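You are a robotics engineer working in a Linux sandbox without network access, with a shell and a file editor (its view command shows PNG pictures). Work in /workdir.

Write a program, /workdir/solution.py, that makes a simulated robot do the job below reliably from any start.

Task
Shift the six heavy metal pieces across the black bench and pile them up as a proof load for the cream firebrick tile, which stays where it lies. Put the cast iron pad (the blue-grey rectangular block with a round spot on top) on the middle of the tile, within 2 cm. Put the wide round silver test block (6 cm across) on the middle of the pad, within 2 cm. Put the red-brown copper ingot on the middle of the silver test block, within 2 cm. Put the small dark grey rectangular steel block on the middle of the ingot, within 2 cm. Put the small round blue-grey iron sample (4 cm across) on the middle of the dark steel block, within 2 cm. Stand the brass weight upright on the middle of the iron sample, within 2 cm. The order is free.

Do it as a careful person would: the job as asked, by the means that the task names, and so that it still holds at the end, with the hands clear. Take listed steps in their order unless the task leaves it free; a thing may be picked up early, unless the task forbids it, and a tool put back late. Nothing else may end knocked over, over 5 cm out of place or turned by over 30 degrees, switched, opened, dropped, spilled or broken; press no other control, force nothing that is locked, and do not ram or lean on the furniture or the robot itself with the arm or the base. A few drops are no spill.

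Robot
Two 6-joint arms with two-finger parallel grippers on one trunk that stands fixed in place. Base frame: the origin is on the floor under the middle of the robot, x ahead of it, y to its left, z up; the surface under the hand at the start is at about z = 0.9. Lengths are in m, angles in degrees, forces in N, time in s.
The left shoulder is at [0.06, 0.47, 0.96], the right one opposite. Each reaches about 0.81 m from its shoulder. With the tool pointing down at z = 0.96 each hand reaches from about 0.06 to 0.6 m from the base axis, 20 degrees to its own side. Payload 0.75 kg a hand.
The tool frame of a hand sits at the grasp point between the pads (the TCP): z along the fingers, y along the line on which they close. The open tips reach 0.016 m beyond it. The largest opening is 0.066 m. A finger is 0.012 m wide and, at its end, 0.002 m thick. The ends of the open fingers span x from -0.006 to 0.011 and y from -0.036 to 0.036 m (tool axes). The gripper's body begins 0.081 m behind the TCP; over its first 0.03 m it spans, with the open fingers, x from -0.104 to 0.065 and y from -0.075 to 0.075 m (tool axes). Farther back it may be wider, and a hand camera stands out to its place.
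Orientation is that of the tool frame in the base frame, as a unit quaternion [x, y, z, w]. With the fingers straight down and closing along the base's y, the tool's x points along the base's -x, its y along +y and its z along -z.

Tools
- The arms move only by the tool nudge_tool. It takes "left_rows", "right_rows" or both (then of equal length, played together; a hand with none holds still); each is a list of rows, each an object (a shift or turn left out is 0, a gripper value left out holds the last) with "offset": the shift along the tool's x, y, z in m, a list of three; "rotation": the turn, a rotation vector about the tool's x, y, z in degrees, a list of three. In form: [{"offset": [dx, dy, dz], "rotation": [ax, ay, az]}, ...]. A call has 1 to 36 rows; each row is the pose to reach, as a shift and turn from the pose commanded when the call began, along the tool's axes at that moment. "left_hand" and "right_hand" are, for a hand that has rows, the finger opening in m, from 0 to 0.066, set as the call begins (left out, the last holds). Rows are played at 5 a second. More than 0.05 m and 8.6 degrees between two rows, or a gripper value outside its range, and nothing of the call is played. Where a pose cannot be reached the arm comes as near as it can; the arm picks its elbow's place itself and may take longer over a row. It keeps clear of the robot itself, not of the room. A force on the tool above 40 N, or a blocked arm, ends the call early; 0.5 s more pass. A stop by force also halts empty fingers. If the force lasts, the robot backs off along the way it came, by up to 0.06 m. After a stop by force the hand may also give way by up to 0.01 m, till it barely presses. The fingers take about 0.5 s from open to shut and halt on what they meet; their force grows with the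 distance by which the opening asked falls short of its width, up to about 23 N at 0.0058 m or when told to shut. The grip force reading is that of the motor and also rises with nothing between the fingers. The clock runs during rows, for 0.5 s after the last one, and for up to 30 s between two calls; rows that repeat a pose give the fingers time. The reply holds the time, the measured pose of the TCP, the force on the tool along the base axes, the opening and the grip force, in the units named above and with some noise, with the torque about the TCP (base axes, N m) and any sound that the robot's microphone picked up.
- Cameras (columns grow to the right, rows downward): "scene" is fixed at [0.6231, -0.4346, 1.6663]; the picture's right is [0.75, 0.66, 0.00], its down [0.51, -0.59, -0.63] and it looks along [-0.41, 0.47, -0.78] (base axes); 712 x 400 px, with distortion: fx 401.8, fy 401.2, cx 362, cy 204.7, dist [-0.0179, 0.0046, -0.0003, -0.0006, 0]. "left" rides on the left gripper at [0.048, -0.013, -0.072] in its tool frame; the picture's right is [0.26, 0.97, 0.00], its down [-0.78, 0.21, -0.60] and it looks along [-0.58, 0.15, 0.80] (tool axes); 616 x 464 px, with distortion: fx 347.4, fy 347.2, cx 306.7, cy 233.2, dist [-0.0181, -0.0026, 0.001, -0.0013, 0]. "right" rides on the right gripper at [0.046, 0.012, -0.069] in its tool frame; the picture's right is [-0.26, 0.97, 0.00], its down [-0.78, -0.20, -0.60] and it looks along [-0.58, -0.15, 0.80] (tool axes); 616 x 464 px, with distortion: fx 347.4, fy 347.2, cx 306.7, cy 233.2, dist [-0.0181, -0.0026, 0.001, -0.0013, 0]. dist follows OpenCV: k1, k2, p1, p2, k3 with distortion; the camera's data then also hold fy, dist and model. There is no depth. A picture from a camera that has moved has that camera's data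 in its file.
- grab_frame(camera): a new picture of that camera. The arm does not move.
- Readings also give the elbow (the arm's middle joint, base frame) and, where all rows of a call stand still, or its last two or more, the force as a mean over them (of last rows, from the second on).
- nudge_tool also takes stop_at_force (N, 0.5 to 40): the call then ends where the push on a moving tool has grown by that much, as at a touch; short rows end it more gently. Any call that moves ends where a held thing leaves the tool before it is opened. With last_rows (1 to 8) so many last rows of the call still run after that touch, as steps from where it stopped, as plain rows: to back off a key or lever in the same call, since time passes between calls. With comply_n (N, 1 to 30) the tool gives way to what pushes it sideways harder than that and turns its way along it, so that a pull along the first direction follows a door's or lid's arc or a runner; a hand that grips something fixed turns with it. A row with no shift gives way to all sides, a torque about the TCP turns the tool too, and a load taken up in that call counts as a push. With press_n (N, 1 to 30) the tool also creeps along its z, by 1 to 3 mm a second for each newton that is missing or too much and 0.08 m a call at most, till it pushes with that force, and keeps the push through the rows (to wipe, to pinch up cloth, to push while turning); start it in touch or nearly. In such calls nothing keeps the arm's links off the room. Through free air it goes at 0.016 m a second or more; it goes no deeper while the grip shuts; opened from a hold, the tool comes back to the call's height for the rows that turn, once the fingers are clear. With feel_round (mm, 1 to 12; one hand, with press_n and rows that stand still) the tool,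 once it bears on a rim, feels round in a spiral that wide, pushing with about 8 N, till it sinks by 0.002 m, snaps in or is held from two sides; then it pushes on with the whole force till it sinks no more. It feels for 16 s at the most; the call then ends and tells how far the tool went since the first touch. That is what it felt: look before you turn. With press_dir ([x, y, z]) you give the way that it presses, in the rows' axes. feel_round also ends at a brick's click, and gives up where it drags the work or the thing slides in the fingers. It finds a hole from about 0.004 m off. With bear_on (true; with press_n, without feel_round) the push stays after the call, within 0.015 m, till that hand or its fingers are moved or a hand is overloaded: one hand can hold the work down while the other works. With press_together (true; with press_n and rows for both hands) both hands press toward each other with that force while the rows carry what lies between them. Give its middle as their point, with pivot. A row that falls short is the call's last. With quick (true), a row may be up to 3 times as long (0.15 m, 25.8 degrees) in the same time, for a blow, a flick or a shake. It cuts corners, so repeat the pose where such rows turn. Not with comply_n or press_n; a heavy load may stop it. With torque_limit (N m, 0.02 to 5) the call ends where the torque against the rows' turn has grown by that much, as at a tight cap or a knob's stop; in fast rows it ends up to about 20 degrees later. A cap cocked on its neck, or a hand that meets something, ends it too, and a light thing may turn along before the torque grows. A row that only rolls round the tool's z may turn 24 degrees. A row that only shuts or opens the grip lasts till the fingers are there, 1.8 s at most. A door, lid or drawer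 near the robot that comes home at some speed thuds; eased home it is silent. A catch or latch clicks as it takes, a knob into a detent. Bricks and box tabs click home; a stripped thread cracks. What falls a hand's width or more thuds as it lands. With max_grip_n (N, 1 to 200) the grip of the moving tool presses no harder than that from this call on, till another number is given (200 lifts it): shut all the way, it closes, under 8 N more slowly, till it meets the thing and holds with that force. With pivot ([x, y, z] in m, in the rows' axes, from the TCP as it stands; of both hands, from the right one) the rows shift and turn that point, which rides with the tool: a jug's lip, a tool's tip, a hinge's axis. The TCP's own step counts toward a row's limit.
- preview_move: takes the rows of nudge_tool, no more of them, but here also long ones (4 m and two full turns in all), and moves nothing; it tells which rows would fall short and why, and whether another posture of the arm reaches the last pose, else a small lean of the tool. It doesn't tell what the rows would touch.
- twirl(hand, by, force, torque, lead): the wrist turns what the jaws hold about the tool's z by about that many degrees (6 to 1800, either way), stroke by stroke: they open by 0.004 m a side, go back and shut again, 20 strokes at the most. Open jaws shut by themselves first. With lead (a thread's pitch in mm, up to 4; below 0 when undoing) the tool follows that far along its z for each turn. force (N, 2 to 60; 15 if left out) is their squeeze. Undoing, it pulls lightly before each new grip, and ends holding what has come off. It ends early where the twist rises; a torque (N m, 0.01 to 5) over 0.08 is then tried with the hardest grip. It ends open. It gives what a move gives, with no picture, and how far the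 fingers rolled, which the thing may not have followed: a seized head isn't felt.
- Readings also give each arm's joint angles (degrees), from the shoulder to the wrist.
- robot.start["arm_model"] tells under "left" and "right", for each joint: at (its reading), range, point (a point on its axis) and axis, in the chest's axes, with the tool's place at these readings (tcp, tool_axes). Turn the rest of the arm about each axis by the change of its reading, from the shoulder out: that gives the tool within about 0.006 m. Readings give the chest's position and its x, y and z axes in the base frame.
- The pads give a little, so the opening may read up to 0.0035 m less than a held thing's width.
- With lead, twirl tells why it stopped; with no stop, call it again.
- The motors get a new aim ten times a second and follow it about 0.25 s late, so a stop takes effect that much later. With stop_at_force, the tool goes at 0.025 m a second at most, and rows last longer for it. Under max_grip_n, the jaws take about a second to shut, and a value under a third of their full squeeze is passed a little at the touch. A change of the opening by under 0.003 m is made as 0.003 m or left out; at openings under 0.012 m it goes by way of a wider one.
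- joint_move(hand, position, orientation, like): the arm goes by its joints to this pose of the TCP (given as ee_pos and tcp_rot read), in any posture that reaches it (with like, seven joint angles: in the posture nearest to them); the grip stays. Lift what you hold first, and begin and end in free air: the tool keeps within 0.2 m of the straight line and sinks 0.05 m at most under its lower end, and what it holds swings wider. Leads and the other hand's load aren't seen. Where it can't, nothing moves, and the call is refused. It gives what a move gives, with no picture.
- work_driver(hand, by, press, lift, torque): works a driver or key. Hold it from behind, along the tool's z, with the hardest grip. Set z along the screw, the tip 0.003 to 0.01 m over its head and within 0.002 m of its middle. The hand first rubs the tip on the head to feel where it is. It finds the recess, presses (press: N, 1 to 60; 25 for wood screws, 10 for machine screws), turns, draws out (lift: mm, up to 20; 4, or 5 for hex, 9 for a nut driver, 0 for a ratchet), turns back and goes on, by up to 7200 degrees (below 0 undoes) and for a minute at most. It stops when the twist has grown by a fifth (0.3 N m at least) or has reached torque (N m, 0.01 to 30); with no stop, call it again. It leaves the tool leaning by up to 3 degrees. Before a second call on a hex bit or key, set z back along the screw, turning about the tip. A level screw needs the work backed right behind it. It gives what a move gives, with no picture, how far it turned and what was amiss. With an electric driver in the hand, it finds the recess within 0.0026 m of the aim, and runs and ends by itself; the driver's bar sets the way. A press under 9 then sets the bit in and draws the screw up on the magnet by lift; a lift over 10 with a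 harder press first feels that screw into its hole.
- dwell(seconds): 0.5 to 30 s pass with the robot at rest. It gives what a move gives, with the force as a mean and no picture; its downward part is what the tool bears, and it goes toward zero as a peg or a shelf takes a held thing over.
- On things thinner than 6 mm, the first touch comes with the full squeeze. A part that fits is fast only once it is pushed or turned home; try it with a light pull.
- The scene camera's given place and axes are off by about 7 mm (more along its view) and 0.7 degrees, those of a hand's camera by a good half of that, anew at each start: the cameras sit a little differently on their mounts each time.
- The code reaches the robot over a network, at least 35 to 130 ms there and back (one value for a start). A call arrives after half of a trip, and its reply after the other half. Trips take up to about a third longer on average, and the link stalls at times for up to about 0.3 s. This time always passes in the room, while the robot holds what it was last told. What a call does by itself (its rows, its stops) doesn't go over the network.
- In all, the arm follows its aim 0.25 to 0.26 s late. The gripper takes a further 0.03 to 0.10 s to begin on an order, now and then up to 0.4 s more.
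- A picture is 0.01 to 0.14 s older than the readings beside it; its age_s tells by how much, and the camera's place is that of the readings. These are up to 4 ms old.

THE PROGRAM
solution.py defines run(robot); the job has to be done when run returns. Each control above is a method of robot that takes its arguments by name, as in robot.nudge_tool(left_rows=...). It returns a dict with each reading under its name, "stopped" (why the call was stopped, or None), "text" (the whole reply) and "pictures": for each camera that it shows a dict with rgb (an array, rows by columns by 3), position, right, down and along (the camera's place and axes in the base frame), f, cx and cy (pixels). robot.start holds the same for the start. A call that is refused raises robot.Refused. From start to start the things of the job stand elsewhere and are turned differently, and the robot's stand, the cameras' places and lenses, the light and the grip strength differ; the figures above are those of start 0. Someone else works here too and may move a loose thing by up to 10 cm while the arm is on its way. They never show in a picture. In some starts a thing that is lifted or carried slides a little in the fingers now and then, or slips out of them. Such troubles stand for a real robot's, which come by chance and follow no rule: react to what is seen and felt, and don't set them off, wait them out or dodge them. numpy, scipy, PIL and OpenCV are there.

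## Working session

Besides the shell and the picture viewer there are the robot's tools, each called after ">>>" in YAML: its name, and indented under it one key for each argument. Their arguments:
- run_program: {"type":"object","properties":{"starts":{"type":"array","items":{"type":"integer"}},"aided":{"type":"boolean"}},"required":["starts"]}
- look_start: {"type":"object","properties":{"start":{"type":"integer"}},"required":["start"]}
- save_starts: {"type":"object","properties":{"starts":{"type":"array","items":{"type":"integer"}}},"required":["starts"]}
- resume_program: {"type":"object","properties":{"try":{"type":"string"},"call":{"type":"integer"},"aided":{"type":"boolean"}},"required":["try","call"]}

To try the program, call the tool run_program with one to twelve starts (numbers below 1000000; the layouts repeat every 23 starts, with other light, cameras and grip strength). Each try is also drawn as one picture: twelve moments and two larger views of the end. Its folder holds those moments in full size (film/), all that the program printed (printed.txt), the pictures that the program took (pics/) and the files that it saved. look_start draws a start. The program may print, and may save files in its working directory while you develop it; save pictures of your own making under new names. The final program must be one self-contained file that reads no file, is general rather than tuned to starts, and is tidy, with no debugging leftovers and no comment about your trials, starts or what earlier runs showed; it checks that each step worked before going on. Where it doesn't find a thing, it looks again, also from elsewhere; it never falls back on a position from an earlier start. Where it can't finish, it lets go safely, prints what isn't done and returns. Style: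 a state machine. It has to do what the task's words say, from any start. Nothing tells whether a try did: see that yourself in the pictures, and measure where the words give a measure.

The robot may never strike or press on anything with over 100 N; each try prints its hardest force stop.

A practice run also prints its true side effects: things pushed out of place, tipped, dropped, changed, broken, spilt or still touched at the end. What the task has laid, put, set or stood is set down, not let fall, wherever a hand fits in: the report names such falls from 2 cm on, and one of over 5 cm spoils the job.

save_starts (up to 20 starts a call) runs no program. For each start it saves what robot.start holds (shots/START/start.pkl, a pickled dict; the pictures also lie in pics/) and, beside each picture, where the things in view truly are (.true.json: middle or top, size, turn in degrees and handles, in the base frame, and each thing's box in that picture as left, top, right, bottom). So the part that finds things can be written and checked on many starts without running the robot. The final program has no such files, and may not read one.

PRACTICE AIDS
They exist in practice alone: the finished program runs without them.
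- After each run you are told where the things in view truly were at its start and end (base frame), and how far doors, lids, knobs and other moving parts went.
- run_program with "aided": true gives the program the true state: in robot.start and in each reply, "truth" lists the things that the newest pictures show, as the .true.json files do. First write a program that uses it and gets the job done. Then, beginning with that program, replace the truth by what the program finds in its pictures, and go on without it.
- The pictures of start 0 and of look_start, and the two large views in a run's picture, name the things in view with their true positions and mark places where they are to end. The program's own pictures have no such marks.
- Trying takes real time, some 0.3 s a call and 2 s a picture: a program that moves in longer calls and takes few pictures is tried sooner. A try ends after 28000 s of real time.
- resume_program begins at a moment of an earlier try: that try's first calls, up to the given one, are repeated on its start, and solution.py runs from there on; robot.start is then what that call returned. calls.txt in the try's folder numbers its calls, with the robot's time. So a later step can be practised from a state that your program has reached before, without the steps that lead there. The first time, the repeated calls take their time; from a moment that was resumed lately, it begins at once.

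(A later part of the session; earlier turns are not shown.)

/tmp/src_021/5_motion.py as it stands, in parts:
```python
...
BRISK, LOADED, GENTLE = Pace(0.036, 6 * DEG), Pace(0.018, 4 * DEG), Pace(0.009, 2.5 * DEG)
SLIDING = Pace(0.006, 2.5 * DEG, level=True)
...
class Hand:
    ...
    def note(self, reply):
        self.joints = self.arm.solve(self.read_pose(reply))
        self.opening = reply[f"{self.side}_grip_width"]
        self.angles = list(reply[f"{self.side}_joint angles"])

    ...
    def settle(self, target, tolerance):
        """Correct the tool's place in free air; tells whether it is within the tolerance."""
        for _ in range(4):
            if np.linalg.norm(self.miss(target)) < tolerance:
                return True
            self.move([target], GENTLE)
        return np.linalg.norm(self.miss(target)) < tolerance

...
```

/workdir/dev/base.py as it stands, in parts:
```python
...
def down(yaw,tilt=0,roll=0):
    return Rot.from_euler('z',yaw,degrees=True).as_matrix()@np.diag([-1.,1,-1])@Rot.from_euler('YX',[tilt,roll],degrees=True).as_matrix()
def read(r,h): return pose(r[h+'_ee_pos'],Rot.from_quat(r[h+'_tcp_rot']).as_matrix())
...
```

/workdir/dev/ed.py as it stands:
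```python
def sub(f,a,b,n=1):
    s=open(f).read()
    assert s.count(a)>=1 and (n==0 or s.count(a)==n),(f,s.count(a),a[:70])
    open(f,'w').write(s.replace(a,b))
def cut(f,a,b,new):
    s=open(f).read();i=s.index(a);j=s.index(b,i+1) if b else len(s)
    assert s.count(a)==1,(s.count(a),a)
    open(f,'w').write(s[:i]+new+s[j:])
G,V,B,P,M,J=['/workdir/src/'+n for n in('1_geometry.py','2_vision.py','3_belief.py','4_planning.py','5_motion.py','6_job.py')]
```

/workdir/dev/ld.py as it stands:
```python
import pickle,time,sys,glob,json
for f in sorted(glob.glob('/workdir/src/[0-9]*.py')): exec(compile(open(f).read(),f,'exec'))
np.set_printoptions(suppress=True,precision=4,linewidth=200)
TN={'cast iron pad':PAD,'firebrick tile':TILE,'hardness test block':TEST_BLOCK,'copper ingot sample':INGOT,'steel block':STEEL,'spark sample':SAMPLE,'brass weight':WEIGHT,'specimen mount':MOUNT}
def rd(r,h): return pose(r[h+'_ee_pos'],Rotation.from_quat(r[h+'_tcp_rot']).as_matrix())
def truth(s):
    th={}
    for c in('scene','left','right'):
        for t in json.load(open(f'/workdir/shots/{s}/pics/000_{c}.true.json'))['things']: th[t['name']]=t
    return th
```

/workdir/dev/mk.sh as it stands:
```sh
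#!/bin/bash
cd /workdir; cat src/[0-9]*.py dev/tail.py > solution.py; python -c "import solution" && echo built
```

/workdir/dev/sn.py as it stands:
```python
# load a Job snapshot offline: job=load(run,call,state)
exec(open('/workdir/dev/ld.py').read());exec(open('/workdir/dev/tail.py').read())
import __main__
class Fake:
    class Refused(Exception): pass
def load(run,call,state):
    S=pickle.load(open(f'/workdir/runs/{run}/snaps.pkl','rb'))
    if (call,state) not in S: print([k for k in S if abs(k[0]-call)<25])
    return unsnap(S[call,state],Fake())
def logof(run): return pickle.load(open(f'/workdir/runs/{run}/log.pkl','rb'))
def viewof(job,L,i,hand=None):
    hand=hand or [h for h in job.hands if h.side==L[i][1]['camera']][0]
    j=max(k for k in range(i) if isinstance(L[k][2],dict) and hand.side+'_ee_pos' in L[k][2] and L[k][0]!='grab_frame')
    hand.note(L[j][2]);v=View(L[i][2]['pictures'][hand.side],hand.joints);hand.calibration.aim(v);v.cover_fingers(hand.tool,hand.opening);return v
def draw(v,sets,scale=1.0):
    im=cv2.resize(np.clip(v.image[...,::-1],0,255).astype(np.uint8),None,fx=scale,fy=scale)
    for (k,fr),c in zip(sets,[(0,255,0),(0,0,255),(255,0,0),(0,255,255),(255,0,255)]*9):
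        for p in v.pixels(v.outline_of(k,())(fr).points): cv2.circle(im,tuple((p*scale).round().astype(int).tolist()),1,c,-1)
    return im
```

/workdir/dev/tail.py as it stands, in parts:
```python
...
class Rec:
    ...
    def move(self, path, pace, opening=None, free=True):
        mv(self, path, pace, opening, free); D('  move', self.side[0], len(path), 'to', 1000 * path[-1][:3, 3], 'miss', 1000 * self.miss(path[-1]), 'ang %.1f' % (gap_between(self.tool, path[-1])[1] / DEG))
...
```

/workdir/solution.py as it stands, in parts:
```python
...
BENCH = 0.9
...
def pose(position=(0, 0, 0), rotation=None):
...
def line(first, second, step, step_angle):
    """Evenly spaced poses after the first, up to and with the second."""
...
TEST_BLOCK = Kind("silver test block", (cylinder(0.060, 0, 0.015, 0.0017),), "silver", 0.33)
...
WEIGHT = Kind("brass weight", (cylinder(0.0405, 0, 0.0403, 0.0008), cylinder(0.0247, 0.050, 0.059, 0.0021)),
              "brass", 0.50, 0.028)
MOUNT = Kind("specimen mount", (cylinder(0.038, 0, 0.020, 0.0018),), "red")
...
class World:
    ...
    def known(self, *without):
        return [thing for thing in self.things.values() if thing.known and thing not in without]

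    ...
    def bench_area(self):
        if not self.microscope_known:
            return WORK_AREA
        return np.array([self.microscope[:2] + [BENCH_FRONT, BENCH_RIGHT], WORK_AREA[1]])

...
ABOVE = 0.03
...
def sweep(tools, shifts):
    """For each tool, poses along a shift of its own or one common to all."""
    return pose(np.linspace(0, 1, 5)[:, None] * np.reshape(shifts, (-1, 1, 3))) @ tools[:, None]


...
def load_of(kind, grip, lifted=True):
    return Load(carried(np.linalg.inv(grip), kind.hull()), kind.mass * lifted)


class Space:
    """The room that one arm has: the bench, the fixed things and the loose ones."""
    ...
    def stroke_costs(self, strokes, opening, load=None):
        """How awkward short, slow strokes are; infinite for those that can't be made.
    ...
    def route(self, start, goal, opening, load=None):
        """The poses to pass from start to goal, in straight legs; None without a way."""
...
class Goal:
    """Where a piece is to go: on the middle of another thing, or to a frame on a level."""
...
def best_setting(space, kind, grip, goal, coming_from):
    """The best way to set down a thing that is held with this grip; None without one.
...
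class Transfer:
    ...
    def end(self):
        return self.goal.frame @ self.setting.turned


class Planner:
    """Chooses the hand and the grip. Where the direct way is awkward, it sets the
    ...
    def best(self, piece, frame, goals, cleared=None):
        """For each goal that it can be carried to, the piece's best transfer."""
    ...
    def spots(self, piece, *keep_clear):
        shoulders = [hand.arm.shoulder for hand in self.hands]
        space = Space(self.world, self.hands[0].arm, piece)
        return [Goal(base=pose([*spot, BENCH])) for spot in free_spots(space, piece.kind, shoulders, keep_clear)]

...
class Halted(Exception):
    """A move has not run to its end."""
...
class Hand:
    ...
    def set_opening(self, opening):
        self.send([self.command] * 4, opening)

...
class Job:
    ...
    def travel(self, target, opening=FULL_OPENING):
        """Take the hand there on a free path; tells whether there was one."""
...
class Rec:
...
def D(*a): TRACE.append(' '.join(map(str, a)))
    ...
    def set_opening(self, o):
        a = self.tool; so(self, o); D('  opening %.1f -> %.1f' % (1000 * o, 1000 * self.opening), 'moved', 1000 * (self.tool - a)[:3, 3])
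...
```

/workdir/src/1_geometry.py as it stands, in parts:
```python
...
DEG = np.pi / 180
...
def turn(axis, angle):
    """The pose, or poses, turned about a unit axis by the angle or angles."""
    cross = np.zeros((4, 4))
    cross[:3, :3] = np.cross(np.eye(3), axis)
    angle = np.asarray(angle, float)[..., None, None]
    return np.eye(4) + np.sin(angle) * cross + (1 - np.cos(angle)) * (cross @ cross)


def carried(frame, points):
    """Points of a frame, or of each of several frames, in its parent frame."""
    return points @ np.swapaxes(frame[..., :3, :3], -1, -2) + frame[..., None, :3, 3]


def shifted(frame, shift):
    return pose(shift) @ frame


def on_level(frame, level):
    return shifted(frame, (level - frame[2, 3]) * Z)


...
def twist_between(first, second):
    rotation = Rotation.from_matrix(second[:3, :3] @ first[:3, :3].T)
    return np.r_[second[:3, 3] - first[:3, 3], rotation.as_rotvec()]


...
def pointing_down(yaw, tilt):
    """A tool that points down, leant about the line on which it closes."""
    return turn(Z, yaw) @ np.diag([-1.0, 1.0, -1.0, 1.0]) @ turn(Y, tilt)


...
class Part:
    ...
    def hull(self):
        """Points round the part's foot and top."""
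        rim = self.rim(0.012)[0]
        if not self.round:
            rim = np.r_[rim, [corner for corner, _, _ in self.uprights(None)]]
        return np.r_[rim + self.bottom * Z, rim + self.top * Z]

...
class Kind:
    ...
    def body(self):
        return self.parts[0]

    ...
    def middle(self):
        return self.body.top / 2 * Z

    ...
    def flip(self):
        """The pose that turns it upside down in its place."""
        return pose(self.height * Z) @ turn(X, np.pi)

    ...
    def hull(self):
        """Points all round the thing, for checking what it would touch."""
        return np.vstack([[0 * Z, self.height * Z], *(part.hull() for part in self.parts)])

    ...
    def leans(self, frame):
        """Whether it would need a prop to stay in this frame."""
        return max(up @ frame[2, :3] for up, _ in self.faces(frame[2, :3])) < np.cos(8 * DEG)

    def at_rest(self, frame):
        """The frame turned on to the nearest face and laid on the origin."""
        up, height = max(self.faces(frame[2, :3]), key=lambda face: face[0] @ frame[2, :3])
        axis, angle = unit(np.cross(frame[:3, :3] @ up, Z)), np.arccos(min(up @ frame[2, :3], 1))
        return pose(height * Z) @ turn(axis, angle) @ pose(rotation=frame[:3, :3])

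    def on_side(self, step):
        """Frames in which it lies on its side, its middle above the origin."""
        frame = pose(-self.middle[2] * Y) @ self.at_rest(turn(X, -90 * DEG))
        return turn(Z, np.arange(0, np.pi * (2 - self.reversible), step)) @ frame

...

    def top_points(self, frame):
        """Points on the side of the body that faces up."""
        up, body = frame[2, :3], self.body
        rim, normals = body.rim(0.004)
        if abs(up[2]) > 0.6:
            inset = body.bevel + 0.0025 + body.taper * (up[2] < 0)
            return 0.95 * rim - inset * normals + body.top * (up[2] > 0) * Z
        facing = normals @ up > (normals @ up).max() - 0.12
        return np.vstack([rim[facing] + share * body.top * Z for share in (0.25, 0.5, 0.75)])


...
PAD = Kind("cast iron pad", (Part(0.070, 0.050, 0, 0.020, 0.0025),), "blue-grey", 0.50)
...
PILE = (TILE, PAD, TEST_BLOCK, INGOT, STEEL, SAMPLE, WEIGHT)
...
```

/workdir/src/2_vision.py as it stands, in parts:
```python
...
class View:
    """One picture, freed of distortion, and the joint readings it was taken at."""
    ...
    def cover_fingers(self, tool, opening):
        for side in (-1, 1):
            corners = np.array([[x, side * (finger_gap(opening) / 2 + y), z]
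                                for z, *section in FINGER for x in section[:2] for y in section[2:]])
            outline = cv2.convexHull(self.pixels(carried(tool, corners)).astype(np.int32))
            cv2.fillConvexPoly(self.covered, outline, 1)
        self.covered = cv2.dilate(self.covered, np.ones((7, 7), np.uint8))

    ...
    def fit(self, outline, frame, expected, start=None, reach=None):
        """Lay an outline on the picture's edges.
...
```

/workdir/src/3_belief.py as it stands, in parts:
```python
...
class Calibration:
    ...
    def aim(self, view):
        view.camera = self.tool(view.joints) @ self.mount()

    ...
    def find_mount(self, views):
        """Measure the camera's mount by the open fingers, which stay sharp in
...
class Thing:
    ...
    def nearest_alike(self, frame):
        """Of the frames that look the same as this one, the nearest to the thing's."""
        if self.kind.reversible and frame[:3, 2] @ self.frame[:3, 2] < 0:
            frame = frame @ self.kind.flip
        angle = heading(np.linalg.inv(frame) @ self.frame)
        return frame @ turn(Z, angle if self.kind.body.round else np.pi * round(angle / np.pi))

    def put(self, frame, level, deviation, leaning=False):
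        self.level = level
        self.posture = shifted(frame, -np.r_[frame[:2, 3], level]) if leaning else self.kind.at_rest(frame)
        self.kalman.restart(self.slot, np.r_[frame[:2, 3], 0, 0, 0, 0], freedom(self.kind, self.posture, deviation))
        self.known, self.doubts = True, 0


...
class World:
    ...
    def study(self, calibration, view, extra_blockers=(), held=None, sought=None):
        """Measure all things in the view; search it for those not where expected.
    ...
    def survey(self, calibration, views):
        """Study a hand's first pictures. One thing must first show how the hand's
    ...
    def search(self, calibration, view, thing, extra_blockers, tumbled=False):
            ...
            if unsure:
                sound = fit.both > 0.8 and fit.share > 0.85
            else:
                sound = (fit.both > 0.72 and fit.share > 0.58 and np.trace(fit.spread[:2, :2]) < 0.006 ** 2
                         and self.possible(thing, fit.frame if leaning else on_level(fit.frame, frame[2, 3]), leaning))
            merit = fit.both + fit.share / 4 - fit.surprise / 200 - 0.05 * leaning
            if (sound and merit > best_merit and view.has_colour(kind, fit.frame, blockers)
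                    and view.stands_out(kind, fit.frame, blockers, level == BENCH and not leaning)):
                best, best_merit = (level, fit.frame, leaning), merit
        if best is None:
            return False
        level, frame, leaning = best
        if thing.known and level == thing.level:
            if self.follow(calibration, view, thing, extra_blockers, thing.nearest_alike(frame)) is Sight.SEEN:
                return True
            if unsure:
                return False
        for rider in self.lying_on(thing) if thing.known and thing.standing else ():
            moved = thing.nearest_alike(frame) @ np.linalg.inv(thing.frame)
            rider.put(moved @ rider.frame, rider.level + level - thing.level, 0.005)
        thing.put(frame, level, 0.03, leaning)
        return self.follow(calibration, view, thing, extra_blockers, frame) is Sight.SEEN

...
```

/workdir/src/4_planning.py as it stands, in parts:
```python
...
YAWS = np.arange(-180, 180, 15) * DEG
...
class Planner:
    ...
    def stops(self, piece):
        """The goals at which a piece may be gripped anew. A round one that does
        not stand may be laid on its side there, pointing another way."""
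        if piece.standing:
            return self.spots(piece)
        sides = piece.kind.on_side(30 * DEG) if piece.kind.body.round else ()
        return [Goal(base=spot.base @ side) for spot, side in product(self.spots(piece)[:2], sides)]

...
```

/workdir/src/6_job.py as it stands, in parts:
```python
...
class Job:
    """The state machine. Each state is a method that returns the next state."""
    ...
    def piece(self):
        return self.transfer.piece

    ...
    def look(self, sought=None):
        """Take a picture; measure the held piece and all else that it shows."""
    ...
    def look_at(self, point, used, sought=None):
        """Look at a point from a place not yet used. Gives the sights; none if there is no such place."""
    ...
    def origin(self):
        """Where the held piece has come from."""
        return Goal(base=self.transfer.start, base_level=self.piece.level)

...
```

```bash
cd /workdir; export OMP_NUM_THREADS=1 OPENBLAS_NUM_THREADS=1; python - <<'EOF'
exec(open('dev/ed.py').read())
cut(G,'    def on_side(self, step):','    def top_points(','''    def tilted(self, axis, angle):
        """The frame in which it leans or lies by that angle, its middle above the origin."""
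        frame = turn(axis, angle)
        if self.leans(frame):
            frame = on_level(frame, -carried(frame, self.hull())[:, 2].min())
        else:
            frame = self.at_rest(frame)
        return shifted(frame, -carried(frame, self.middle[None])[0] * [1, 1, 0])

    def tumbles(self):
        """Frames in which it may end after a fall: leaning, on its side, or upside down."""
        tilts = product([X] if self.body.round else [X, Y], np.array([15, 30, 45, 60, 90]) * DEG)
        frames = [turn(Z, np.arange(0, 360, 12) * DEG) @ self.tilted(axis, angle) for axis, angle in tilts]
        return np.concatenate(frames + [self.flip[None]] * bool(self.body.taper))

''')
sub(P,"sides = piece.kind.on_side(30 * DEG) if","sides = turn(Z, YAWS[::2]) @ piece.kind.tilted(X, 90 * DEG) if")
sub(B,"if self.kind.reversible and frame[:3, 2] @ self.frame[:3, 2] < 0:","if self.kind.reversible and frame[2, 2] < 0.3 and frame[:3, 2] @ self.frame[:3, 2] < 0:")
sub(B,"(level, fit.frame, leaning), merit","(level, thing.nearest_alike(fit.frame), leaning), merit")
sub(B,"extra_blockers, thing.nearest_alike(frame)) is","extra_blockers, frame) is")
sub(B,'''            moved = thing.nearest_alike(frame) @ np.linalg.inv(thing.frame)
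            rider.put(moved @ rider.frame, rider.level + level - thing.level, 0.005)
''','''            rider.put(frame @ np.linalg.inv(thing.frame) @ rider.frame, rider.level + level - thing.level, 0.005)
''')
EOF
bash dev/mk.sh
cat > dev/tv.py <<'EOF'
# tipped-piece vision on logs: python dev/tv.py run first_call count kind
exec(open('/workdir/dev/sn.py').read())
run,first=sys.argv[1],int(sys.argv[2]);L=logof(run);rob=Fake();rob.start=L[0][2];job=Job(rob);w=job.world
KIND=[k for k in PILE if sys.argv[4] in k.name][0]
idx=[i for i,e in enumerate(L) if e[0]=='grab_frame']
def vw(i):
    h=[h for h in job.hands if h.side==L[i][1]['camera']][0]
    h.note(L[i][2] if h.side+'_ee_pos' in L[i][2] else [e[2] for e in L[:i] if isinstance(e[2],dict) and h.side+'_ee_pos' in e[2]][-1])
    v=View(L[i][2]['pictures'][h.side],h.joints);h.calibration.aim(v);v.cover_fingers(h.tool,h.opening);return h,v
sv={h:[] for h in job.hands}
for i in idx[:13]: h,v=vw(i);sv[h].append(v)
for h in job.hands: h.calibration.find_mount(sv[h])
for h in job.hands: print(w.survey(h.calibration,sv[h]))
for i in idx[13:]:
    if i>=first: break
    h,v=vw(i)
    if h.opening>0.05 and abs(L[i][2].get(h.side+'_grasp_force',0))<5: w.study(h.calibration,v)
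t=w.things[KIND];ims=[]
for i in [i for i in idx if i>=first][:int(sys.argv[3])]:
    h,v=vw(i);t.known=False;t0=time.time();s=w.study(h.calibration,v,sought=t)
    print(i,s[KIND].name,1000*t.place,t.level,t.frame[:3,2]*10,'%.1fs'%(time.time()-t0))
    ims.append(cv2.resize(draw(v,[(KIND,t.frame)] if t.known else []),None,fx=.62,fy=.62,interpolation=cv2.INTER_AREA))
while len(ims)%4: ims.append(0*ims[0])
cv2.imwrite('/workdir/dev/m1.png',np.vstack([np.hstack(ims[i:i+4]) for i in range(0,len(ims),4)]))
EOF
(python dev/tv.py 011_start3 146 12 sample > /tmp/o1 2>&1 &  python dev/tv.py 011_start8 138 8 sample > /tmp/o2 2>&1; wait); cat /tmp/o1 /tmp/o2; python dev/tv.py 021_start35 101 8 silver
```

```text
built
True
True
147 SEEN [288.6 145.7] 0.9 [-0. -0. 10.] 3.4s
152 SEEN [288.8 145.8] 0.9 [ 0.  0. 10.] 6.6s
161 SEEN [299.9 144.6] 0.9 [-9.8  1.3  1.2] 0.6s
166 SEEN [300.2 144.5] 0.9 [-9.8  1.3  1.2] 0.6s
171 SEEN [299.7 144.6] 0.9 [-9.8  1.4  1.2] 0.7s
176 SEEN [299.8 144.5] 0.9 [-9.8  1.4  1.2] 0.7s
184 SEEN [299.3 143.7] 0.9 [-9.8  1.3  1.2] 5.5s
188 SEEN [299.5 145.1] 0.9 [-9.9  1.3  1.2] 2.6s
190 SEEN [299.4 145.1] 0.9 [-9.9  1.2  1.2] 4.2s
193 SEEN [299.4 143.8] 0.9 [-9.9  1.3  1.2] 4.7s
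195 OUT_OF_VIEW [299.4 143.8] 0.9 [-9.9  1.3  1.2] 5.4s
197 OUT_OF_VIEW [299.4 143.8] 0.9 [-9.9  1.3  1.2] 3.2s
True
True
140 SEEN [340.9 106.6] 0.9 [  0.   0. -10.] 1.4s
144 SEEN [340.7 106.7] 0.9 [ -0.  -0. -10.] 4.4s
148 SEEN [340.7 106.4] 0.9 [ -0.  -0. -10.] 1.2s
151 SEEN [340.7 106.7] 0.9 [  0.   0. -10.] 1.5s
155 SEEN [340.7 106.6] 0.9 [  0.   0. -10.] 5.1s
159 SEEN [340.6 106.4] 0.9 [  0.   0. -10.] 1.2s
162 SEEN [340.6 106.6] 0.9 [  0.   0. -10.] 1.4s
166 SEEN [340.7 106.6] 0.9 [ -0.  -0. -10.] 5.4s
True
True
101 OUT_OF_VIEW [342.9 133.9] 0.9 [ 0.  0. 10.] 2.1s
103 SEEN [ 324.6 -121.8] 0.9 [ 3.3 -9.5  0. ] 2.1s
105 OUT_OF_VIEW [ 325.1 -122.2] 0.9 [ 3.2 -9.5  0. ] 2.5s
107 SEEN [ 329.9 -126.6] 0.9 [ 3.3 -9.4  0. ] 4.0s
109 SEEN [ 329.6 -126.9] 0.9 [ 3.3 -9.5 -0. ] 1.7s
111 OUT_OF_VIEW [ 329.8 -127. ] 0.9 [ 3.3 -9.5 -0. ] 2.1s
113 OUT_OF_VIEW [ 329.9 -127.1] 0.9 [ 3.3 -9.5 -0. ] 4.5s
115 OUT_OF_VIEW [ 330.  -127.2] 0.9 [ 3.2 -9.5 -0. ] 6.5s
```

```bash
cd /workdir; export OMP_NUM_THREADS=1 OPENBLAS_NUM_THREADS=1; cat > dev/sab.py <<'EOF'

# ---- dev: upset pieces on purpose, to test the recovery
def main(rec):
    job = Job(rec); rng = np.random.default_rng(int(1e4 * rec.start['left_ee_pos'][0]) + int(np.array(rec.start['pictures']['left']['rgb']).sum()))
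    modes = {k: rng.choice(MODES[k.name.split()[-1] if k is not TEST_BLOCK else 'test']) for k in PILE[1:]}; D('  MODES', *modes.values())
    nt, rel, car = Planner.next_transfer, Job.release, Job.carry
    def next_transfer(self, piece, goal):
        k = piece.kind; spots = self.spots(piece); goals = []
        if modes[k] in ('side', 'invert') and piece.standing:
            T = turn(Z, YAWS) @ k.tilted(X, 90 * DEG); goals = [Goal(base=spots[rng.integers(len(spots))].base @ T[rng.integers(len(T))]) for _ in range(14)]
        elif modes[k] == 'invert': goals = [Goal(base=s.base @ k.flip) for s in spots]
        ok = [t for t in self.best(piece, piece.frame, goals) if t.cost < 12 and (k.body.round or abs(t.end[2, 1]) > .999)] if goals else []
        if ok: D('  SABOTAGE'); self.sab = True; return ok[0]
        return nt(self, piece, goal)
    def release(self):
        out = rel(self); p = self.piece
        if self.planner.__dict__.pop('sab', 0) and (modes[p.kind] == 'side' or p.frame[2, 2] < -.9):
            modes[p.kind] = 'none'; D('  FORGET', p.kind.name, 1000 * p.place, p.frame[:3, 2].round(2) * 10)
            p.put(pose([*(p.place + rng.normal(0, .02, 2)), 0]), BENCH, 0.01); p.doubts = 1
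        return out
    def carry(self):
        k = self.piece.kind; mode = modes[k]; h = self.hand
        if mode == 'lean':
            sp = Space(self.world, h.arm); cur = h.tool @ np.linalg.inv(self.held); opts = []
            for o in self.world.known():
                if o.level == BENCH and o.kind is not MOUNT and o.kind is not WEIGHT:
                    rim, nrm = o.kind.body.rim(0.02)
                    for p in carried(o.frame, rim + nrm * k.body.width * rng.uniform(.12, .3)):
                        tool = pose([*p[:2], o.top + 0.021], cur[:3, :3]) @ self.held
                        if (p[:2] > self.world.bench_area()[0] + .06).all() and sp.stroke_costs(sweep(tool[None], .02 * Z), .066, load_of(k, self.held))[0] < 8: opts.append(tool)
            for i in rng.permutation(len(opts))[:4]:
                if self.travel(opts[i]): break
        if mode == 'drop':
            s = best_setting(Space(self.world, h.arm), k, self.held, self.transfer.goal, h.tool)
            path = Space(self.world, h.arm).route(h.tool, shifted(self.transfer.goal.frame @ s.turned @ self.held, ABOVE * Z), h.opening, load_of(k, self.held))
            pts = np.concatenate([line(a, b, .01, 5 * DEG) for a, b in zip([h.tool, *path], path)]); self.travel(pts[int(rng.uniform(.1, .6) * len(pts))])
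        if mode in ('lean', 'drop'):
            modes[k] = 'none'; D('  DROP', mode, k.name, 1000 * (h.tool @ np.linalg.inv(self.held))[:3, 3]); h.set_opening(0.066); raise Halted('dev drop')
        return car(self)
    Planner.next_transfer, Job.release, Job.carry = next_transfer, release, carry
    job.run()
MODES = dict(pad=['lean', 'drop'], test=['lean', 'drop'], ingot=['lean', 'drop'], block=['lean', 'drop'], sample=['invert', 'lean'], weight=['none', 'drop'])
EOF
cat dev/sab.py >> solution.py; cat > dev/tr.sh <<'EOF'
for d in /workdir/runs/$1_*; do echo "--- $(basename $d)"; grep -E "plan|MODES|DROP|SABOT|FORGET|found|!!|Error" $d/trace.txt | sed -E 's/ imb [0-9.]+ open [0-9]+ stroke \[[^]]*\]//' | cut -c1-150; done
EOF
```

```text
(no output)
```

>>> run_program:
  starts: [37,38,39]

```text
start 37: the program ran to its end; ended at 2813 s after 900 calls; force stops 0; side effects: none; picture: runs/022_start37/film.png
truly, at the start (base frame, m): cast iron pad middle [0.399, -0.083, 0.91], turned -90.0 degrees; firebrick tile middle [0.309, -0.047, 0.916], turned 97.0 degrees; hardness test block middle [0.32, 0.074, 0.907], turned -167.0 degrees; copper ingot sample middle [0.486, -0.22, 0.911], turned -90.0 degrees; steel block middle [0.341, 0.173, 0.912], turned 154.0 degrees; spark sample middle [0.353, 0.238, 0.909], turned 12.0 degrees; brass weight middle [0.538, -0.079, 0.929], turned 64.0 degrees; metallurgical microscope photo button middle [0.384, 0.098, 0.946], slid to -0.0 (shut 0.0, open 0.004); microscope lamp knob middle [0.379, 0.16, 0.94], turned to 0.0 degrees (shut 0.0, open 120.0); metallurgical microscope power switch middle [0.385, 0.05, 0.941], turned to -0.0 degrees (shut 0.0, open 24.0); focus knob middle [0.46,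 0.01, 0.948], turned to 0.0 degrees (shut 0.0, open 270.0); specimen mount middle [0.32, 0.302, 0.91], turned -110.0 degrees; objective turret middle [0.617, 0.108, 1.017], turned to 0.0 degrees (shut 0.0, open 120.0); specimen dryer heat switch middle [0.455, 0.42, 0.943], turned to -0.0 degrees (shut 0.0, open 24.0); dishes drawer middle [0.515, 0.07, 0.764], slid to 0.0 (shut 0.0, open 0.44); specimen dryer power switch middle [0.455, 0.47, 0.943], turned to -0.0 degrees (shut 0.0, open 24.0)
truly, at the end (base frame, m): cast iron pad middle [0.38, -0.058, 0.91], turned -91.0 degrees; firebrick tile middle [0.305, -0.046, 0.916], turned 94.0 degrees; hardness test block middle [0.32, 0.074, 0.907], turned -167.0 degrees; copper ingot sample middle [0.486, -0.22, 0.911], turned -90.0 degrees; steel block middle [0.341, 0.173, 0.912], turned 154.0 degrees; spark sample middle [0.353, 0.238, 0.909], turned 12.0 degrees; brass weight middle [0.538, -0.079, 0.929], turned 64.0 degrees; focus knob middle [0.46, 0.01, 0.948], turned to 0.0 degrees (shut 0.0, open 270.0); metallurgical microscope power switch middle [0.385, 0.05, 0.941], turned to -0.0 degrees (shut 0.0, open 24.0); metallurgical microscope photo button middle [0.384, 0.098, 0.946], slid to -0.0 (shut 0.0, open 0.004); microscope lamp knob middle [0.379, 0.16, 0.94], turned to 0.0 degrees (shut 0.0, open 120.0); specimen dryer power switch middle [0.455, 0.47, 0.943], turned to -0.0 degrees (shut 0.0, open 24.0); ultrasonic bath power switch middle [0.444, 0.597, 0.945], turned to -0.0 degrees (shut 0.0, open 24.0); specimen dryer heat switch middle [0.455, 0.42, 0.943], turned to -0.0 degrees (shut 0.0, open 24.0); dishes drawer middle [0.515, 0.07, 0.764], slid to 0.0 (shut 0.0, open 0.44); objective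 turret middle [0.617, 0.108, 1.017], turned to 0.0 degrees (shut 0.0, open 120.0)
truly, parts that move: metallurgical microscope photo button slides from 0 (shut) to 4 (open) mm: -0 at the start, -0 to -0 on the way, -0 at the end; microscope lamp knob turns from 0 (shut) to 120 (open) degrees: 0 at the start, 0 to 0 on the way, 0 at the end; metallurgical microscope power switch turns from 0 (shut) to 24 (open) degrees: -0 at the start, -0 to -0 on the way, -0 at the end; focus knob turns from 0 (shut) to 270 (open) degrees: 0 at the start, 0 to 0 on the way, 0 at the end; objective turret turns from 0 (shut) to 120 (open) degrees: 0 at the start, 0 to 0 on the way, 0 at the end; specimen dryer heat switch turns from 0 (shut) to 24 (open) degrees: -0 at the start, -0 to -0 on the way, -0 at the end; dishes drawer slides from 0 (shut) to 440 (open) mm: 0 at the start, 0 to 0 on the way, 0 at the end; specimen dryer power switch turns from 0 (shut) to 24 (open) degrees: -0 at the start, -0 to -0 on the way, -0 at the end
he fingers have not closed on the cast iron pad.
The fingers have not closed on the cast iron pad.
The fingers have not closed on the cast iron pad.
The fingers have not closed on the cast iron pad.
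The fingers have not closed on the cast iron pad.
The fingers have not closed on the cast iron pad.
The fingers have not closed on the cast iron pad.
The fingers have not closed on the cast iron pad.
The fingers have not closed on the cast iron pad.
The fingers have not closed on the cast iron pad.
The fingers have not closed on the cast iron pad.
The fingers have not closed on the cast iron pad.
The fingers have not closed on the cast iron pad.
The fingers have not closed on the cast iron pad.
The fingers have not closed on the cast iron pad.
The fingers have not closed on the cast iron pad.
The fingers have not closed on the cast iron pad.
The fingers have not closed on the cast iron pad.
The fingers have not closed on the cast iron pad.
The fingers have not closed on the cast iron pad.
The fingers have not closed on the cast iron pad.
The fingers have not closed on the cast iron pad.
The fingers have not closed on the cast iron pad.
The fingers have not closed on the cast iron pad.
The fingers have not closed on the cast iron pad.
The fingers have not closed on the cast iron pad.
The fingers have not closed on the cast iron pad.
The fingers have not closed on the cast iron pad.
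The fingers have not closed on the cast iron pad.
The fingers have not closed on the cast iron pad.
The fingers have not closed on the cast iron pad.
The fingers have not closed on the cast iron pad.
The fingers have not closed on the cast iron pad.
The fingers have not closed on the cast iron pad.
The fingers have not closed on the cast iron pad.
The fingers have not closed on the cast iron pad.
ay_rows
    before = self.joints; pr(self, tools, idle, opening, free)
                          ~~^^^^^^^^^^^^^^^^^^^^^^^^^^^^^^^^^^
  File "solution.py", line 1853, in follow
    self.send(commands + commands[-1:], opening)
    ~~~~~~~~~^^^^^^^^^^^^^^^^^^^^^^^^^^^^^^^^^^^
  File "solution.py", line 1818, in send
    self.nudge(commands[index:index + MOST_ROWS], opening)
    ~~~~~~~~~~^^^^^^^^^^^^^^^^^^^^^^^^^^^^^^^^^^^^^^^^^^^^
  File "solution.py", line 1829, in nudge
    reply = self.robot.nudge_tool(**options)
  File "solution.py", line 2376, in f
    if len(s.log) > 900: raise SystemError('call budget')
                         ^^^^^^^^^^^^^^^^^^^^^^^^^^^^^^^^
SystemError: call budget

start 38: the program ran to its end; ended at 157 s after 76 calls; force stops 0; side effects: kept pad tipped; picture: runs/022_start38/film.png
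truly, at the start (base frame, m): cast iron pad middle [0.395, -0.294, 0.91], turned -90.0 degrees; firebrick tile middle [0.381, -0.099, 0.916], turned 112.0 degrees; hardness test block middle [0.359, 0.029, 0.907], turned 117.0 degrees; copper ingot sample middle [0.491, -0.166, 0.911], turned -90.0 degrees; steel block middle [0.351, 0.132, 0.912], turned -168.0 degrees; spark sample middle [0.394, 0.204, 0.909], turned -45.0 degrees; brass weight middle [0.607, -0.171, 0.929], turned -137.0 degrees; microscope lamp knob middle [0.429, 0.11, 0.94], turned to 0.0 degrees (shut 0.0, open 120.0); metallurgical microscope photo button middle [0.434, 0.048, 0.946], slid to -0.0 (shut 0.0, open 0.004); metallurgical microscope power switch middle [0.435, 0.0, 0.941], turned to -0.0 degrees (shut 0.0, open 24.0); specimen mount middle [0.37, 0.274, 0.91], turned -110.0 degrees; focus knob middle [0.51, -0.04, 0.948], turned to 0.0 degrees (shut 0.0, open 270.0); objective turret middle [0.667, 0.058, 1.017], turned to 0.0 degrees (shut 0.0, open 120.0); specimen dryer power switch middle [0.505, 0.42, 0.943], turned to -0.0 degrees (shut 0.0, open 24.0)
truly, at the end (base frame, m): cast iron pad middle [0.451, -0.142, 0.925], turned -91.0 degrees; firebrick tile middle [0.375, -0.098, 0.916], turned 107.0 degrees; hardness test block middle [0.359, 0.029, 0.907], turned 117.0 degrees; copper ingot sample middle [0.491, -0.166, 0.911], turned -90.0 degrees; steel block middle [0.351, 0.132, 0.912], turned -168.0 degrees; spark sample middle [0.394, 0.204, 0.909], turned -45.0 degrees; brass weight middle [0.607, -0.171, 0.929], turned -137.0 degrees; specimen dryer power switch middle [0.505, 0.42, 0.943], turned to -0.0 degrees (shut 0.0, open 24.0); specimen mount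 middle [0.37, 0.274, 0.91], turned -110.0 degrees; specimen dryer heat switch middle [0.505, 0.37, 0.943], turned to -0.0 degrees (shut 0.0, open 24.0); dryer fan middle [0.6, 0.38, 0.982], turned to 0.0 degrees (shut 0.0, open 360.0)
truly, parts that move: microscope lamp knob turns from 0 (shut) to 120 (open) degrees: 0 at the start, 0 to 0 on the way, 0 at the end; metallurgical microscope photo button slides from 0 (shut) to 4 (open) mm: -0 at the start, -0 to -0 on the way, -0 at the end; metallurgical microscope power switch turns from 0 (shut) to 24 (open) degrees: -0 at the start, -0 to -0 on the way, -0 at the end; focus knob turns from 0 (shut) to 270 (open) degrees: 0 at the start, 0 to 0 on the way, 0 at the end; objective turret turns from 0 (shut) to 120 (open) degrees: 0 at the start, 0 to 0 on the way, 0 at the end; specimen dryer power switch turns from 0 (shut) to 24 (open) degrees: -0 at the start, -0 to -0 on the way, -0 at the end; specimen dryer heat switch turns from 0 (shut) to 24 (open) degrees: -0 at the start, -0 to -0 on the way, -0 at the end; dryer fan turns from 0 (shut) to 360 (open) degrees: 0 at the start, 0 to 0 on the way, 0 at the end
A move has ended early: dev drop
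The cast iron pad has slipped out.
There is no way to move the cast iron pad.
There is no way to move the cast iron pad.
There is no way to move the cast iron pad.
There is no way to move the cast iron pad.
Not on the pile: cast iron pad, silver test block, copper ingot, steel block, iron sample, brass weight.

start 39: the program ran to its end; ended at 681 s after 359 calls; force stops 0; side effects: none; picture: runs/022_start39/film.png
truly, at the start (base frame, m): cast iron pad middle [0.326, -0.249, 0.91], turned -90.0 degrees; firebrick tile middle [0.323, -0.023, 0.916], turned 8.0 degrees; hardness test block middle [0.353, 0.074, 0.907], turned 102.0 degrees; copper ingot sample middle [0.387, -0.196, 0.911], turned -90.0 degrees; steel block middle [0.352, 0.167, 0.912], turned 162.0 degrees; spark sample middle [0.298, 0.255, 0.909], turned -15.0 degrees; brass weight middle [0.559, -0.077, 0.929], turned -97.0 degrees; microscope lamp knob middle [0.379, 0.16, 0.94], turned to 0.0 degrees (shut 0.0, open 120.0); metallurgical microscope photo button middle [0.385, 0.098, 0.946], slid to -0.0 (shut 0.0, open 0.004); metallurgical microscope power switch middle [0.385, 0.05, 0.941], turned to -0.0 degrees (shut 0.0, open 24.0); specimen mount middle [0.32, 0.319, 0.91], turned -110.0 degrees; focus knob middle [0.46, 0.01, 0.948], turned to 0.0 degrees (shut 0.0, open 270.0); objective turret middle [0.617, 0.108, 1.017], turned to 0.0 degrees (shut 0.0, open 120.0); specimen dryer power switch middle [0.455, 0.47, 0.943], turned to -0.0 degrees (shut 0.0, open 24.0); dishes drawer middle [0.515, 0.07, 0.764], slid to 0.0 (shut 0.0, open 0.44)
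truly, at the end (base frame, m): cast iron pad middle [0.324, -0.021, 0.942], turned -157.0 degrees; firebrick tile middle [0.323, -0.023, 0.916], turned 8.0 degrees; hardness test block middle [0.325, -0.023, 0.959], turned 95.0 degrees; copper ingot sample middle [0.325, -0.021, 0.978], turned -97.0 degrees; steel block middle [0.326, -0.022, 1.001], turned 144.0 degrees; spark sample middle [0.327, -0.023, 1.023], turned -51.0 degrees; brass weight middle [0.327, -0.022, 1.061], turned -70.0 degrees; specimen dryer power switch middle [0.455, 0.47, 0.943], turned to -0.0 degrees (shut 0.0, open 24.0); ultrasonic bath power switch middle [0.444, 0.597, 0.945], turned to -0.0 degrees (shut 0.0, open 24.0); specimen mount middle [0.32, 0.319, 0.91], turned -110.0 degrees; bath timer knob middle [0.438, 0.695, 0.943], turned to 0.0 degrees (shut 0.0, open 120.0); microscope lamp knob middle [0.379, 0.16, 0.94], turned to 0.0 degrees (shut 0.0, open 120.0)
truly, parts that move: microscope lamp knob turns from 0 (shut) to 120 (open) degrees: 0 at the start, 0 to 0 on the way, 0 at the end; metallurgical microscope photo button slides from 0 (shut) to 4 (open) mm: -0 at the start, -0 to -0 on the way, -0 at the end; metallurgical microscope power switch turns from 0 (shut) to 24 (open) degrees: -0 at the start, -0 to -0 on the way, -0 at the end; focus knob turns from 0 (shut) to 270 (open) degrees: 0 at the start, 0 to 0 on the way, 0 at the end; objective turret turns from 0 (shut) to 120 (open) degrees: 0 at the start, 0 to 0 on the way, 0 at the end; specimen dryer power switch turns from 0 (shut) to 24 (open) degrees: -0 at the start, -0 to -0 on the way, -0 at the end; dishes drawer slides from 0 (shut) to 440 (open) mm: 0 at the start, 0 to 0 on the way, 0 at the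 end; specimen dryer heat switch turns from 0 (shut) to 24 (open) degrees: -0 at the start, -0 to -0 on the way, -0 at the end
The cast iron pad lies elsewhere than planned.
A move has ended early: stopped in row 11 (right hand): the held thing left the tool; the commanded pose is now the measured one
The cast iron pad has slipped out.
A move has ended early: dev drop
The cast iron pad has slipped out.
A move has ended early: dev drop
The silver test block has slipped out.
A move has ended early: stopped in row 10 (right hand): the held thing left the tool; the commanded pose is now the measured one
The copper ingot has slipped out.
A move has ended early: dev drop
The copper ingot has slipped out.
A move has ended early: dev drop
The steel block has slipped out.
A move has ended early: dev drop
The iron sample has slipped out.
The pile is complete.
```

```bash
cd /workdir; bash dev/tr.sh 022 | awk '/start37/{n=0} {n++} !/start3[89]/ && p37 && n>14 {next} /start37/{p37=1} /start38/{p37=0} {print}' | head -70; sed -n '/DROP/,$p' runs/022_start37/trace.txt | head -42 | cut -c1-140
```

```text
--- 022_start37
  MODES drop lean lean drop invert drop
  plan cast iron pad right cost 7.9 yaw 90 tilt 20 to [ 393.7 -127.9] 
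!! The cast iron pad does not show where it is expected.
  found cast iron pad True [462.3 -93.1 900. ] [-0.  0. 10.]
  plan cast iron pad right cost 4.5 yaw 95 tilt 40 to firebrick tile 
  DROP drop cast iron pad [379.4 -65.2 948.9]
!! A move has ended early: dev drop
  found cast iron pad True [376.6 -57.1 900. ] [ 0.  0. 10.]
  plan cast iron pad right cost 125.2 yaw -91 tilt -60 to firebrick tile 
!! The fingers have not closed on the cast iron pad.
  found cast iron pad True [377.  -55.1 900. ] [ 0.  0. 10.]
  plan cast iron pad right cost 122.5 yaw -90 tilt -60 to [ 377.  -135.1] 
!! The fingers have not closed on the cast iron pad.
--- 022_start38
  MODES lean lean drop lean lean drop
  plan cast iron pad right cost 0.3 yaw -90 tilt -10 to firebrick tile 
  DROP lean cast iron pad [ 462.9 -143.6  944. ]
!! A move has ended early: dev drop
  found cast iron pad True [ 460.7 -141.6  900. ] [-10.    0.1   0. ]
!! There is no way to move the cast iron pad.
  found cast iron pad True [ 460.8 -141.7  900. ] [-10.    0.1   0. ]
!! There is no way to move the cast iron pad.
  found cast iron pad True [ 460.9 -141.6  900. ] [-10.    0.1   0. ]
!! There is no way to move the cast iron pad.
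  found cast iron pad True [ 460.9 -141.6  900. ] [-10.    0.1   0. ]
!! There is no way to move the cast iron pad.
--- 022_start39
  MODES drop drop lean drop lean none
  plan cast iron pad right cost 2.7 yaw 90 tilt 20 to firebrick tile 
!! The cast iron pad lies elsewhere than planned.
  plan cast iron pad right cost 1.0 yaw 90 tilt 20 to firebrick tile 
!! A move has ended early: stopped in row 11 (right hand): the held thing left the tool; the commanded pose is now the measured one
  found cast iron pad True [ 324.5 -146.   900. ] [ 0.  0. 10.]
  plan cast iron pad right cost 2.3 yaw 89 tilt 20 to firebrick tile 
  DROP drop cast iron pad [ 339.2 -121.1  942.4]
!! A move has ended early: dev drop
  found cast iron pad True [ 341.  -122.1  900. ] [ 0. -0. 10.]
  plan cast iron pad right cost 5.1 yaw 58 tilt 20 to firebrick tile 
  plan silver test block left cost 5.5 yaw -15 tilt 40 to [335.9  80.4] 
  plan silver test block left cost 4.3 yaw 166 tilt -30 to cast iron pad 
  DROP drop silver test block [336.9  82.1 955.1]
!! A move has ended early: dev drop
  found silver test block True [335.1  82.1 900. ] [-0.  0. 10.]
  plan silver test block left cost 4.1 yaw 165 tilt -30 to cast iron pad 
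  plan copper ingot right cost 1.1 yaw -89 tilt -20 to silver test block 
!! A move has ended early: stopped in row 10 (right hand): the held thing left the tool; the commanded pose is now the measured one
  found copper ingot True [ 396.6 -191.1  900. ] [ 0.  0. 10.]
  plan copper ingot right cost 0.7 yaw -88 tilt -20 to silver test block 
  DROP lean copper ingot [ 394.7 -189.5  930.4]
!! A move has ended early: dev drop
  found copper ingot True [ 396.2 -193.8  900. ] [ 0. -0. 10.]
  plan copper ingot right cost 0.7 yaw -96 tilt -20 to silver test block 
  plan steel block left cost 2.1 yaw 163 tilt -30 to [322.9 141.7] 
  plan steel block left cost 2.4 yaw 163 tilt -30 to copper ingot 
  DROP drop steel block [327.4  75.2 988.9]
!! A move has ended early: dev drop
  found steel block True [329.9  72.5 900. ] [-0.  0. 10.]
  plan steel block left cost 4.9 yaw 165 tilt -40 to copper ingot 
  plan iron sample left cost 0.7 yaw -150 tilt -20 to [322.  112.3] 
  DROP lean iron sample [299.9 261.7 930.2]
!! A move has ended early: dev drop
  found iron sample True [299.3 261.4 900. ] [ 0. -0. 10.]
  plan iron sample left cost 0.7 yaw -165 tilt -20 to [321.7 112.4] 
  plan iron sample left cost 2.6 yaw 165 tilt -40 to steel block 
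  plan brass weight right cost 4.9 yaw -120 tilt -50 to iron sample 
  DROP drop cast iron pad [379.4 -65.2 948.9]
  opening 66.0 -> 65.7 moved [-0.8  1.   8.2]
!! A move has ended early: dev drop
== recover #74 t=134
== choose #75 t=134
== search #75 t=134
  move r 1 to [ 374.5 -100.1 1026.9] miss [-0.3 -0.2  0.2] ang 0.3
  look#76 firt:S1.9 casp:S8.0 silb:S1.6 steb:S1.4 iros:S1.4 braw:S1.7 spem:S1.4 
  found cast iron pad True [376.6 -57.1 900. ] [ 0.  0. 10.]
== choose #77 t=137
  plan cast iron pad right cost 125.2 yaw -91 tilt -60 imb 0.0 open 66 stroke [ 0.  0. 30.] to firebrick tile 
== approach #77 t=137
  move r 2 to [ 375.6 -126.2  994.1] miss [ 1.2 -0.2  1.9] ang 0.6
  look#80 firt:S1.4 casp:S1.2 silb:S3.1 
  move r 1 to [377.4 -18.  932.5] miss [ -3.4   1.2 -10.8] ang 1.0
  look#82 firt:S0.7 casp:S0.9 silb:S1.2 
  move r 1 to [377.7 -17.5 932.5] miss [ -3.2   1.1 -11.7] ang 1.1
  move r 1 to [377.7 -17.5 932.5] miss [ -2.7   0.8 -12.3] ang 1.2
  move r 1 to [377.7 -17.5 932.5] miss [ -3.4   0.3 -12.1] ang 1.3
  move r 1 to [377.7 -17.5 932.5] miss [ -2.7   0.4 -12. ] ang 1.3
  move r 1 to [377.1 -63.5 959.1] miss [0.5 1.4 0.6] ang 0.3
  look#88 firt:S0.7 casp:S0.6 silb:S0.6 
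== grip #89 t=182
  opening 0.0 -> 0.0 moved [-0.8 -1.2 -0.5]
  opening 66.0 -> 65.8 moved [ 0.  -0.   0.5]
  move r 1 to [ 375.4 -126.4  993. ] miss [0.4 2.1 1.3] ang 0.5
!! The fingers have not closed on the cast iron pad.
== choose #92 t=190
== search #92 t=190
  move r 1 to [ 343.8  -69.5 1027.1] miss [ 2.3 -1.2  0.7] ang 0.6
  look#94 casp:S1.4 silb:S1.6 copi:S1.0 braw:S1.3 
  found cast iron pad True [377.  -55.1 900. ] [ 0.  0. 10.]
== choose #95 t=199
  plan cast iron pad right cost 122.5 yaw -90 tilt -60 imb 0.0 open 66 stroke [ -0. -80.   0.] to [ 377.  -135.1] 
== approach #95 t=199
  move r 1 to [ 376.5 -124.1  994.1] miss [-0.9  0.6 -0.3] ang 0.2
  look#97 firt:S0.8 casp:S0.6 silb:S0.7 
  move r 1 to [377.4 -17.  932.5] miss [ -6.3   1.2 -12.1] ang 1.5
  look#99 firt:S1.1 casp:S1.2 silb:S1.5 
  move r 1 to [377.5 -16.8 932.5] miss [ -4.9   0.9 -11.2] ang 1.1
  move r 1 to [377.5 -16.8 932.5] miss [ -6.    0.6 -12.1] ang 1.6
  move r 1 to [377.5 -16.8 932.5] miss [ -4.1   0.2 -12.3] ang 1.4
```

```bash
cd /workdir; export OMP_NUM_THREADS=1 OPENBLAS_NUM_THREADS=1; cat dev/xp.py; cat > /tmp/e1.py <<'EOF'
def experiment(job):
    w=job.world;h=job.hand;t=w.things[PAD]
    for depth,stroke in ((0.006,0.022*X),(0.010,-0.03*Y),(0.014,-0.03*Y)):
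        a=t.frame.copy()
        tool=pose([*t.place,t.top])@pointing_down(90*DEG,10*DEG)@pose([-0.0045,0,-0.016])
        job.travel(shifted(tool,0.04*Z),0.02);job.look();h.move([shifted(tool,0.004*Z)],GENTLE);h.settle(shifted(tool,0.004*Z),0.0015)
        h.move([shifted(tool,-depth*Z)],GENTLE,free=False);D('force',job.robot.log[-1][2]['right_ft_force'])
        h.move([shifted(tool,stroke-depth*Z)],SLIDING,free=False);D('force',job.robot.log[-1][2]['right_ft_force'])
        h.move([shifted(h.tool,0.05*Z)],GENTLE);t.put(t.frame,BENCH,0.01);t.doubts=1;job.look();job.look_at(np.r_[t.place,t.top],[],t)
        D('RESULT',depth,1000*stroke,1000*twist_between(a,t.frame))
EOF
```

```text
# python dev/xp.py RUN CALL STATE [experiment.py]: build a solution.py that goes on from a snapshot
import sys,pickle,base64,zlib,glob
run,call,state=sys.argv[1:4]
snaps=pickle.load(open(f'/workdir/runs/{run}/snaps.pkl','rb'))
if (int(call),state) not in snaps: print([k for k in snaps if abs(k[0]-int(call))<25]);sys.exit()
code=''.join(open(f).read() for f in sorted(glob.glob('/workdir/src/[0-9]*.py')))+open('/workdir/dev/tail.py').read()
code+='\nSNAP=%r\ndef main(rec):\n    job=unsnap(zlib.decompress(base64.b64decode(SNAP)),rec);experiment(job)\n'%base64.b64encode(zlib.compress(snaps[int(call),state]))
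code+=open(sys.argv[4]).read() if len(sys.argv)>4 else 'def experiment(job): job.run(State.%s)\n'%state.upper()
open('/workdir/solution.py','w').write(code);print('built')
```

```bash
cd /workdir; export OMP_NUM_THREADS=1 OPENBLAS_NUM_THREADS=1; python dev/xp.py 022_start37 76 choose /tmp/e1.py
```

```text
built
```

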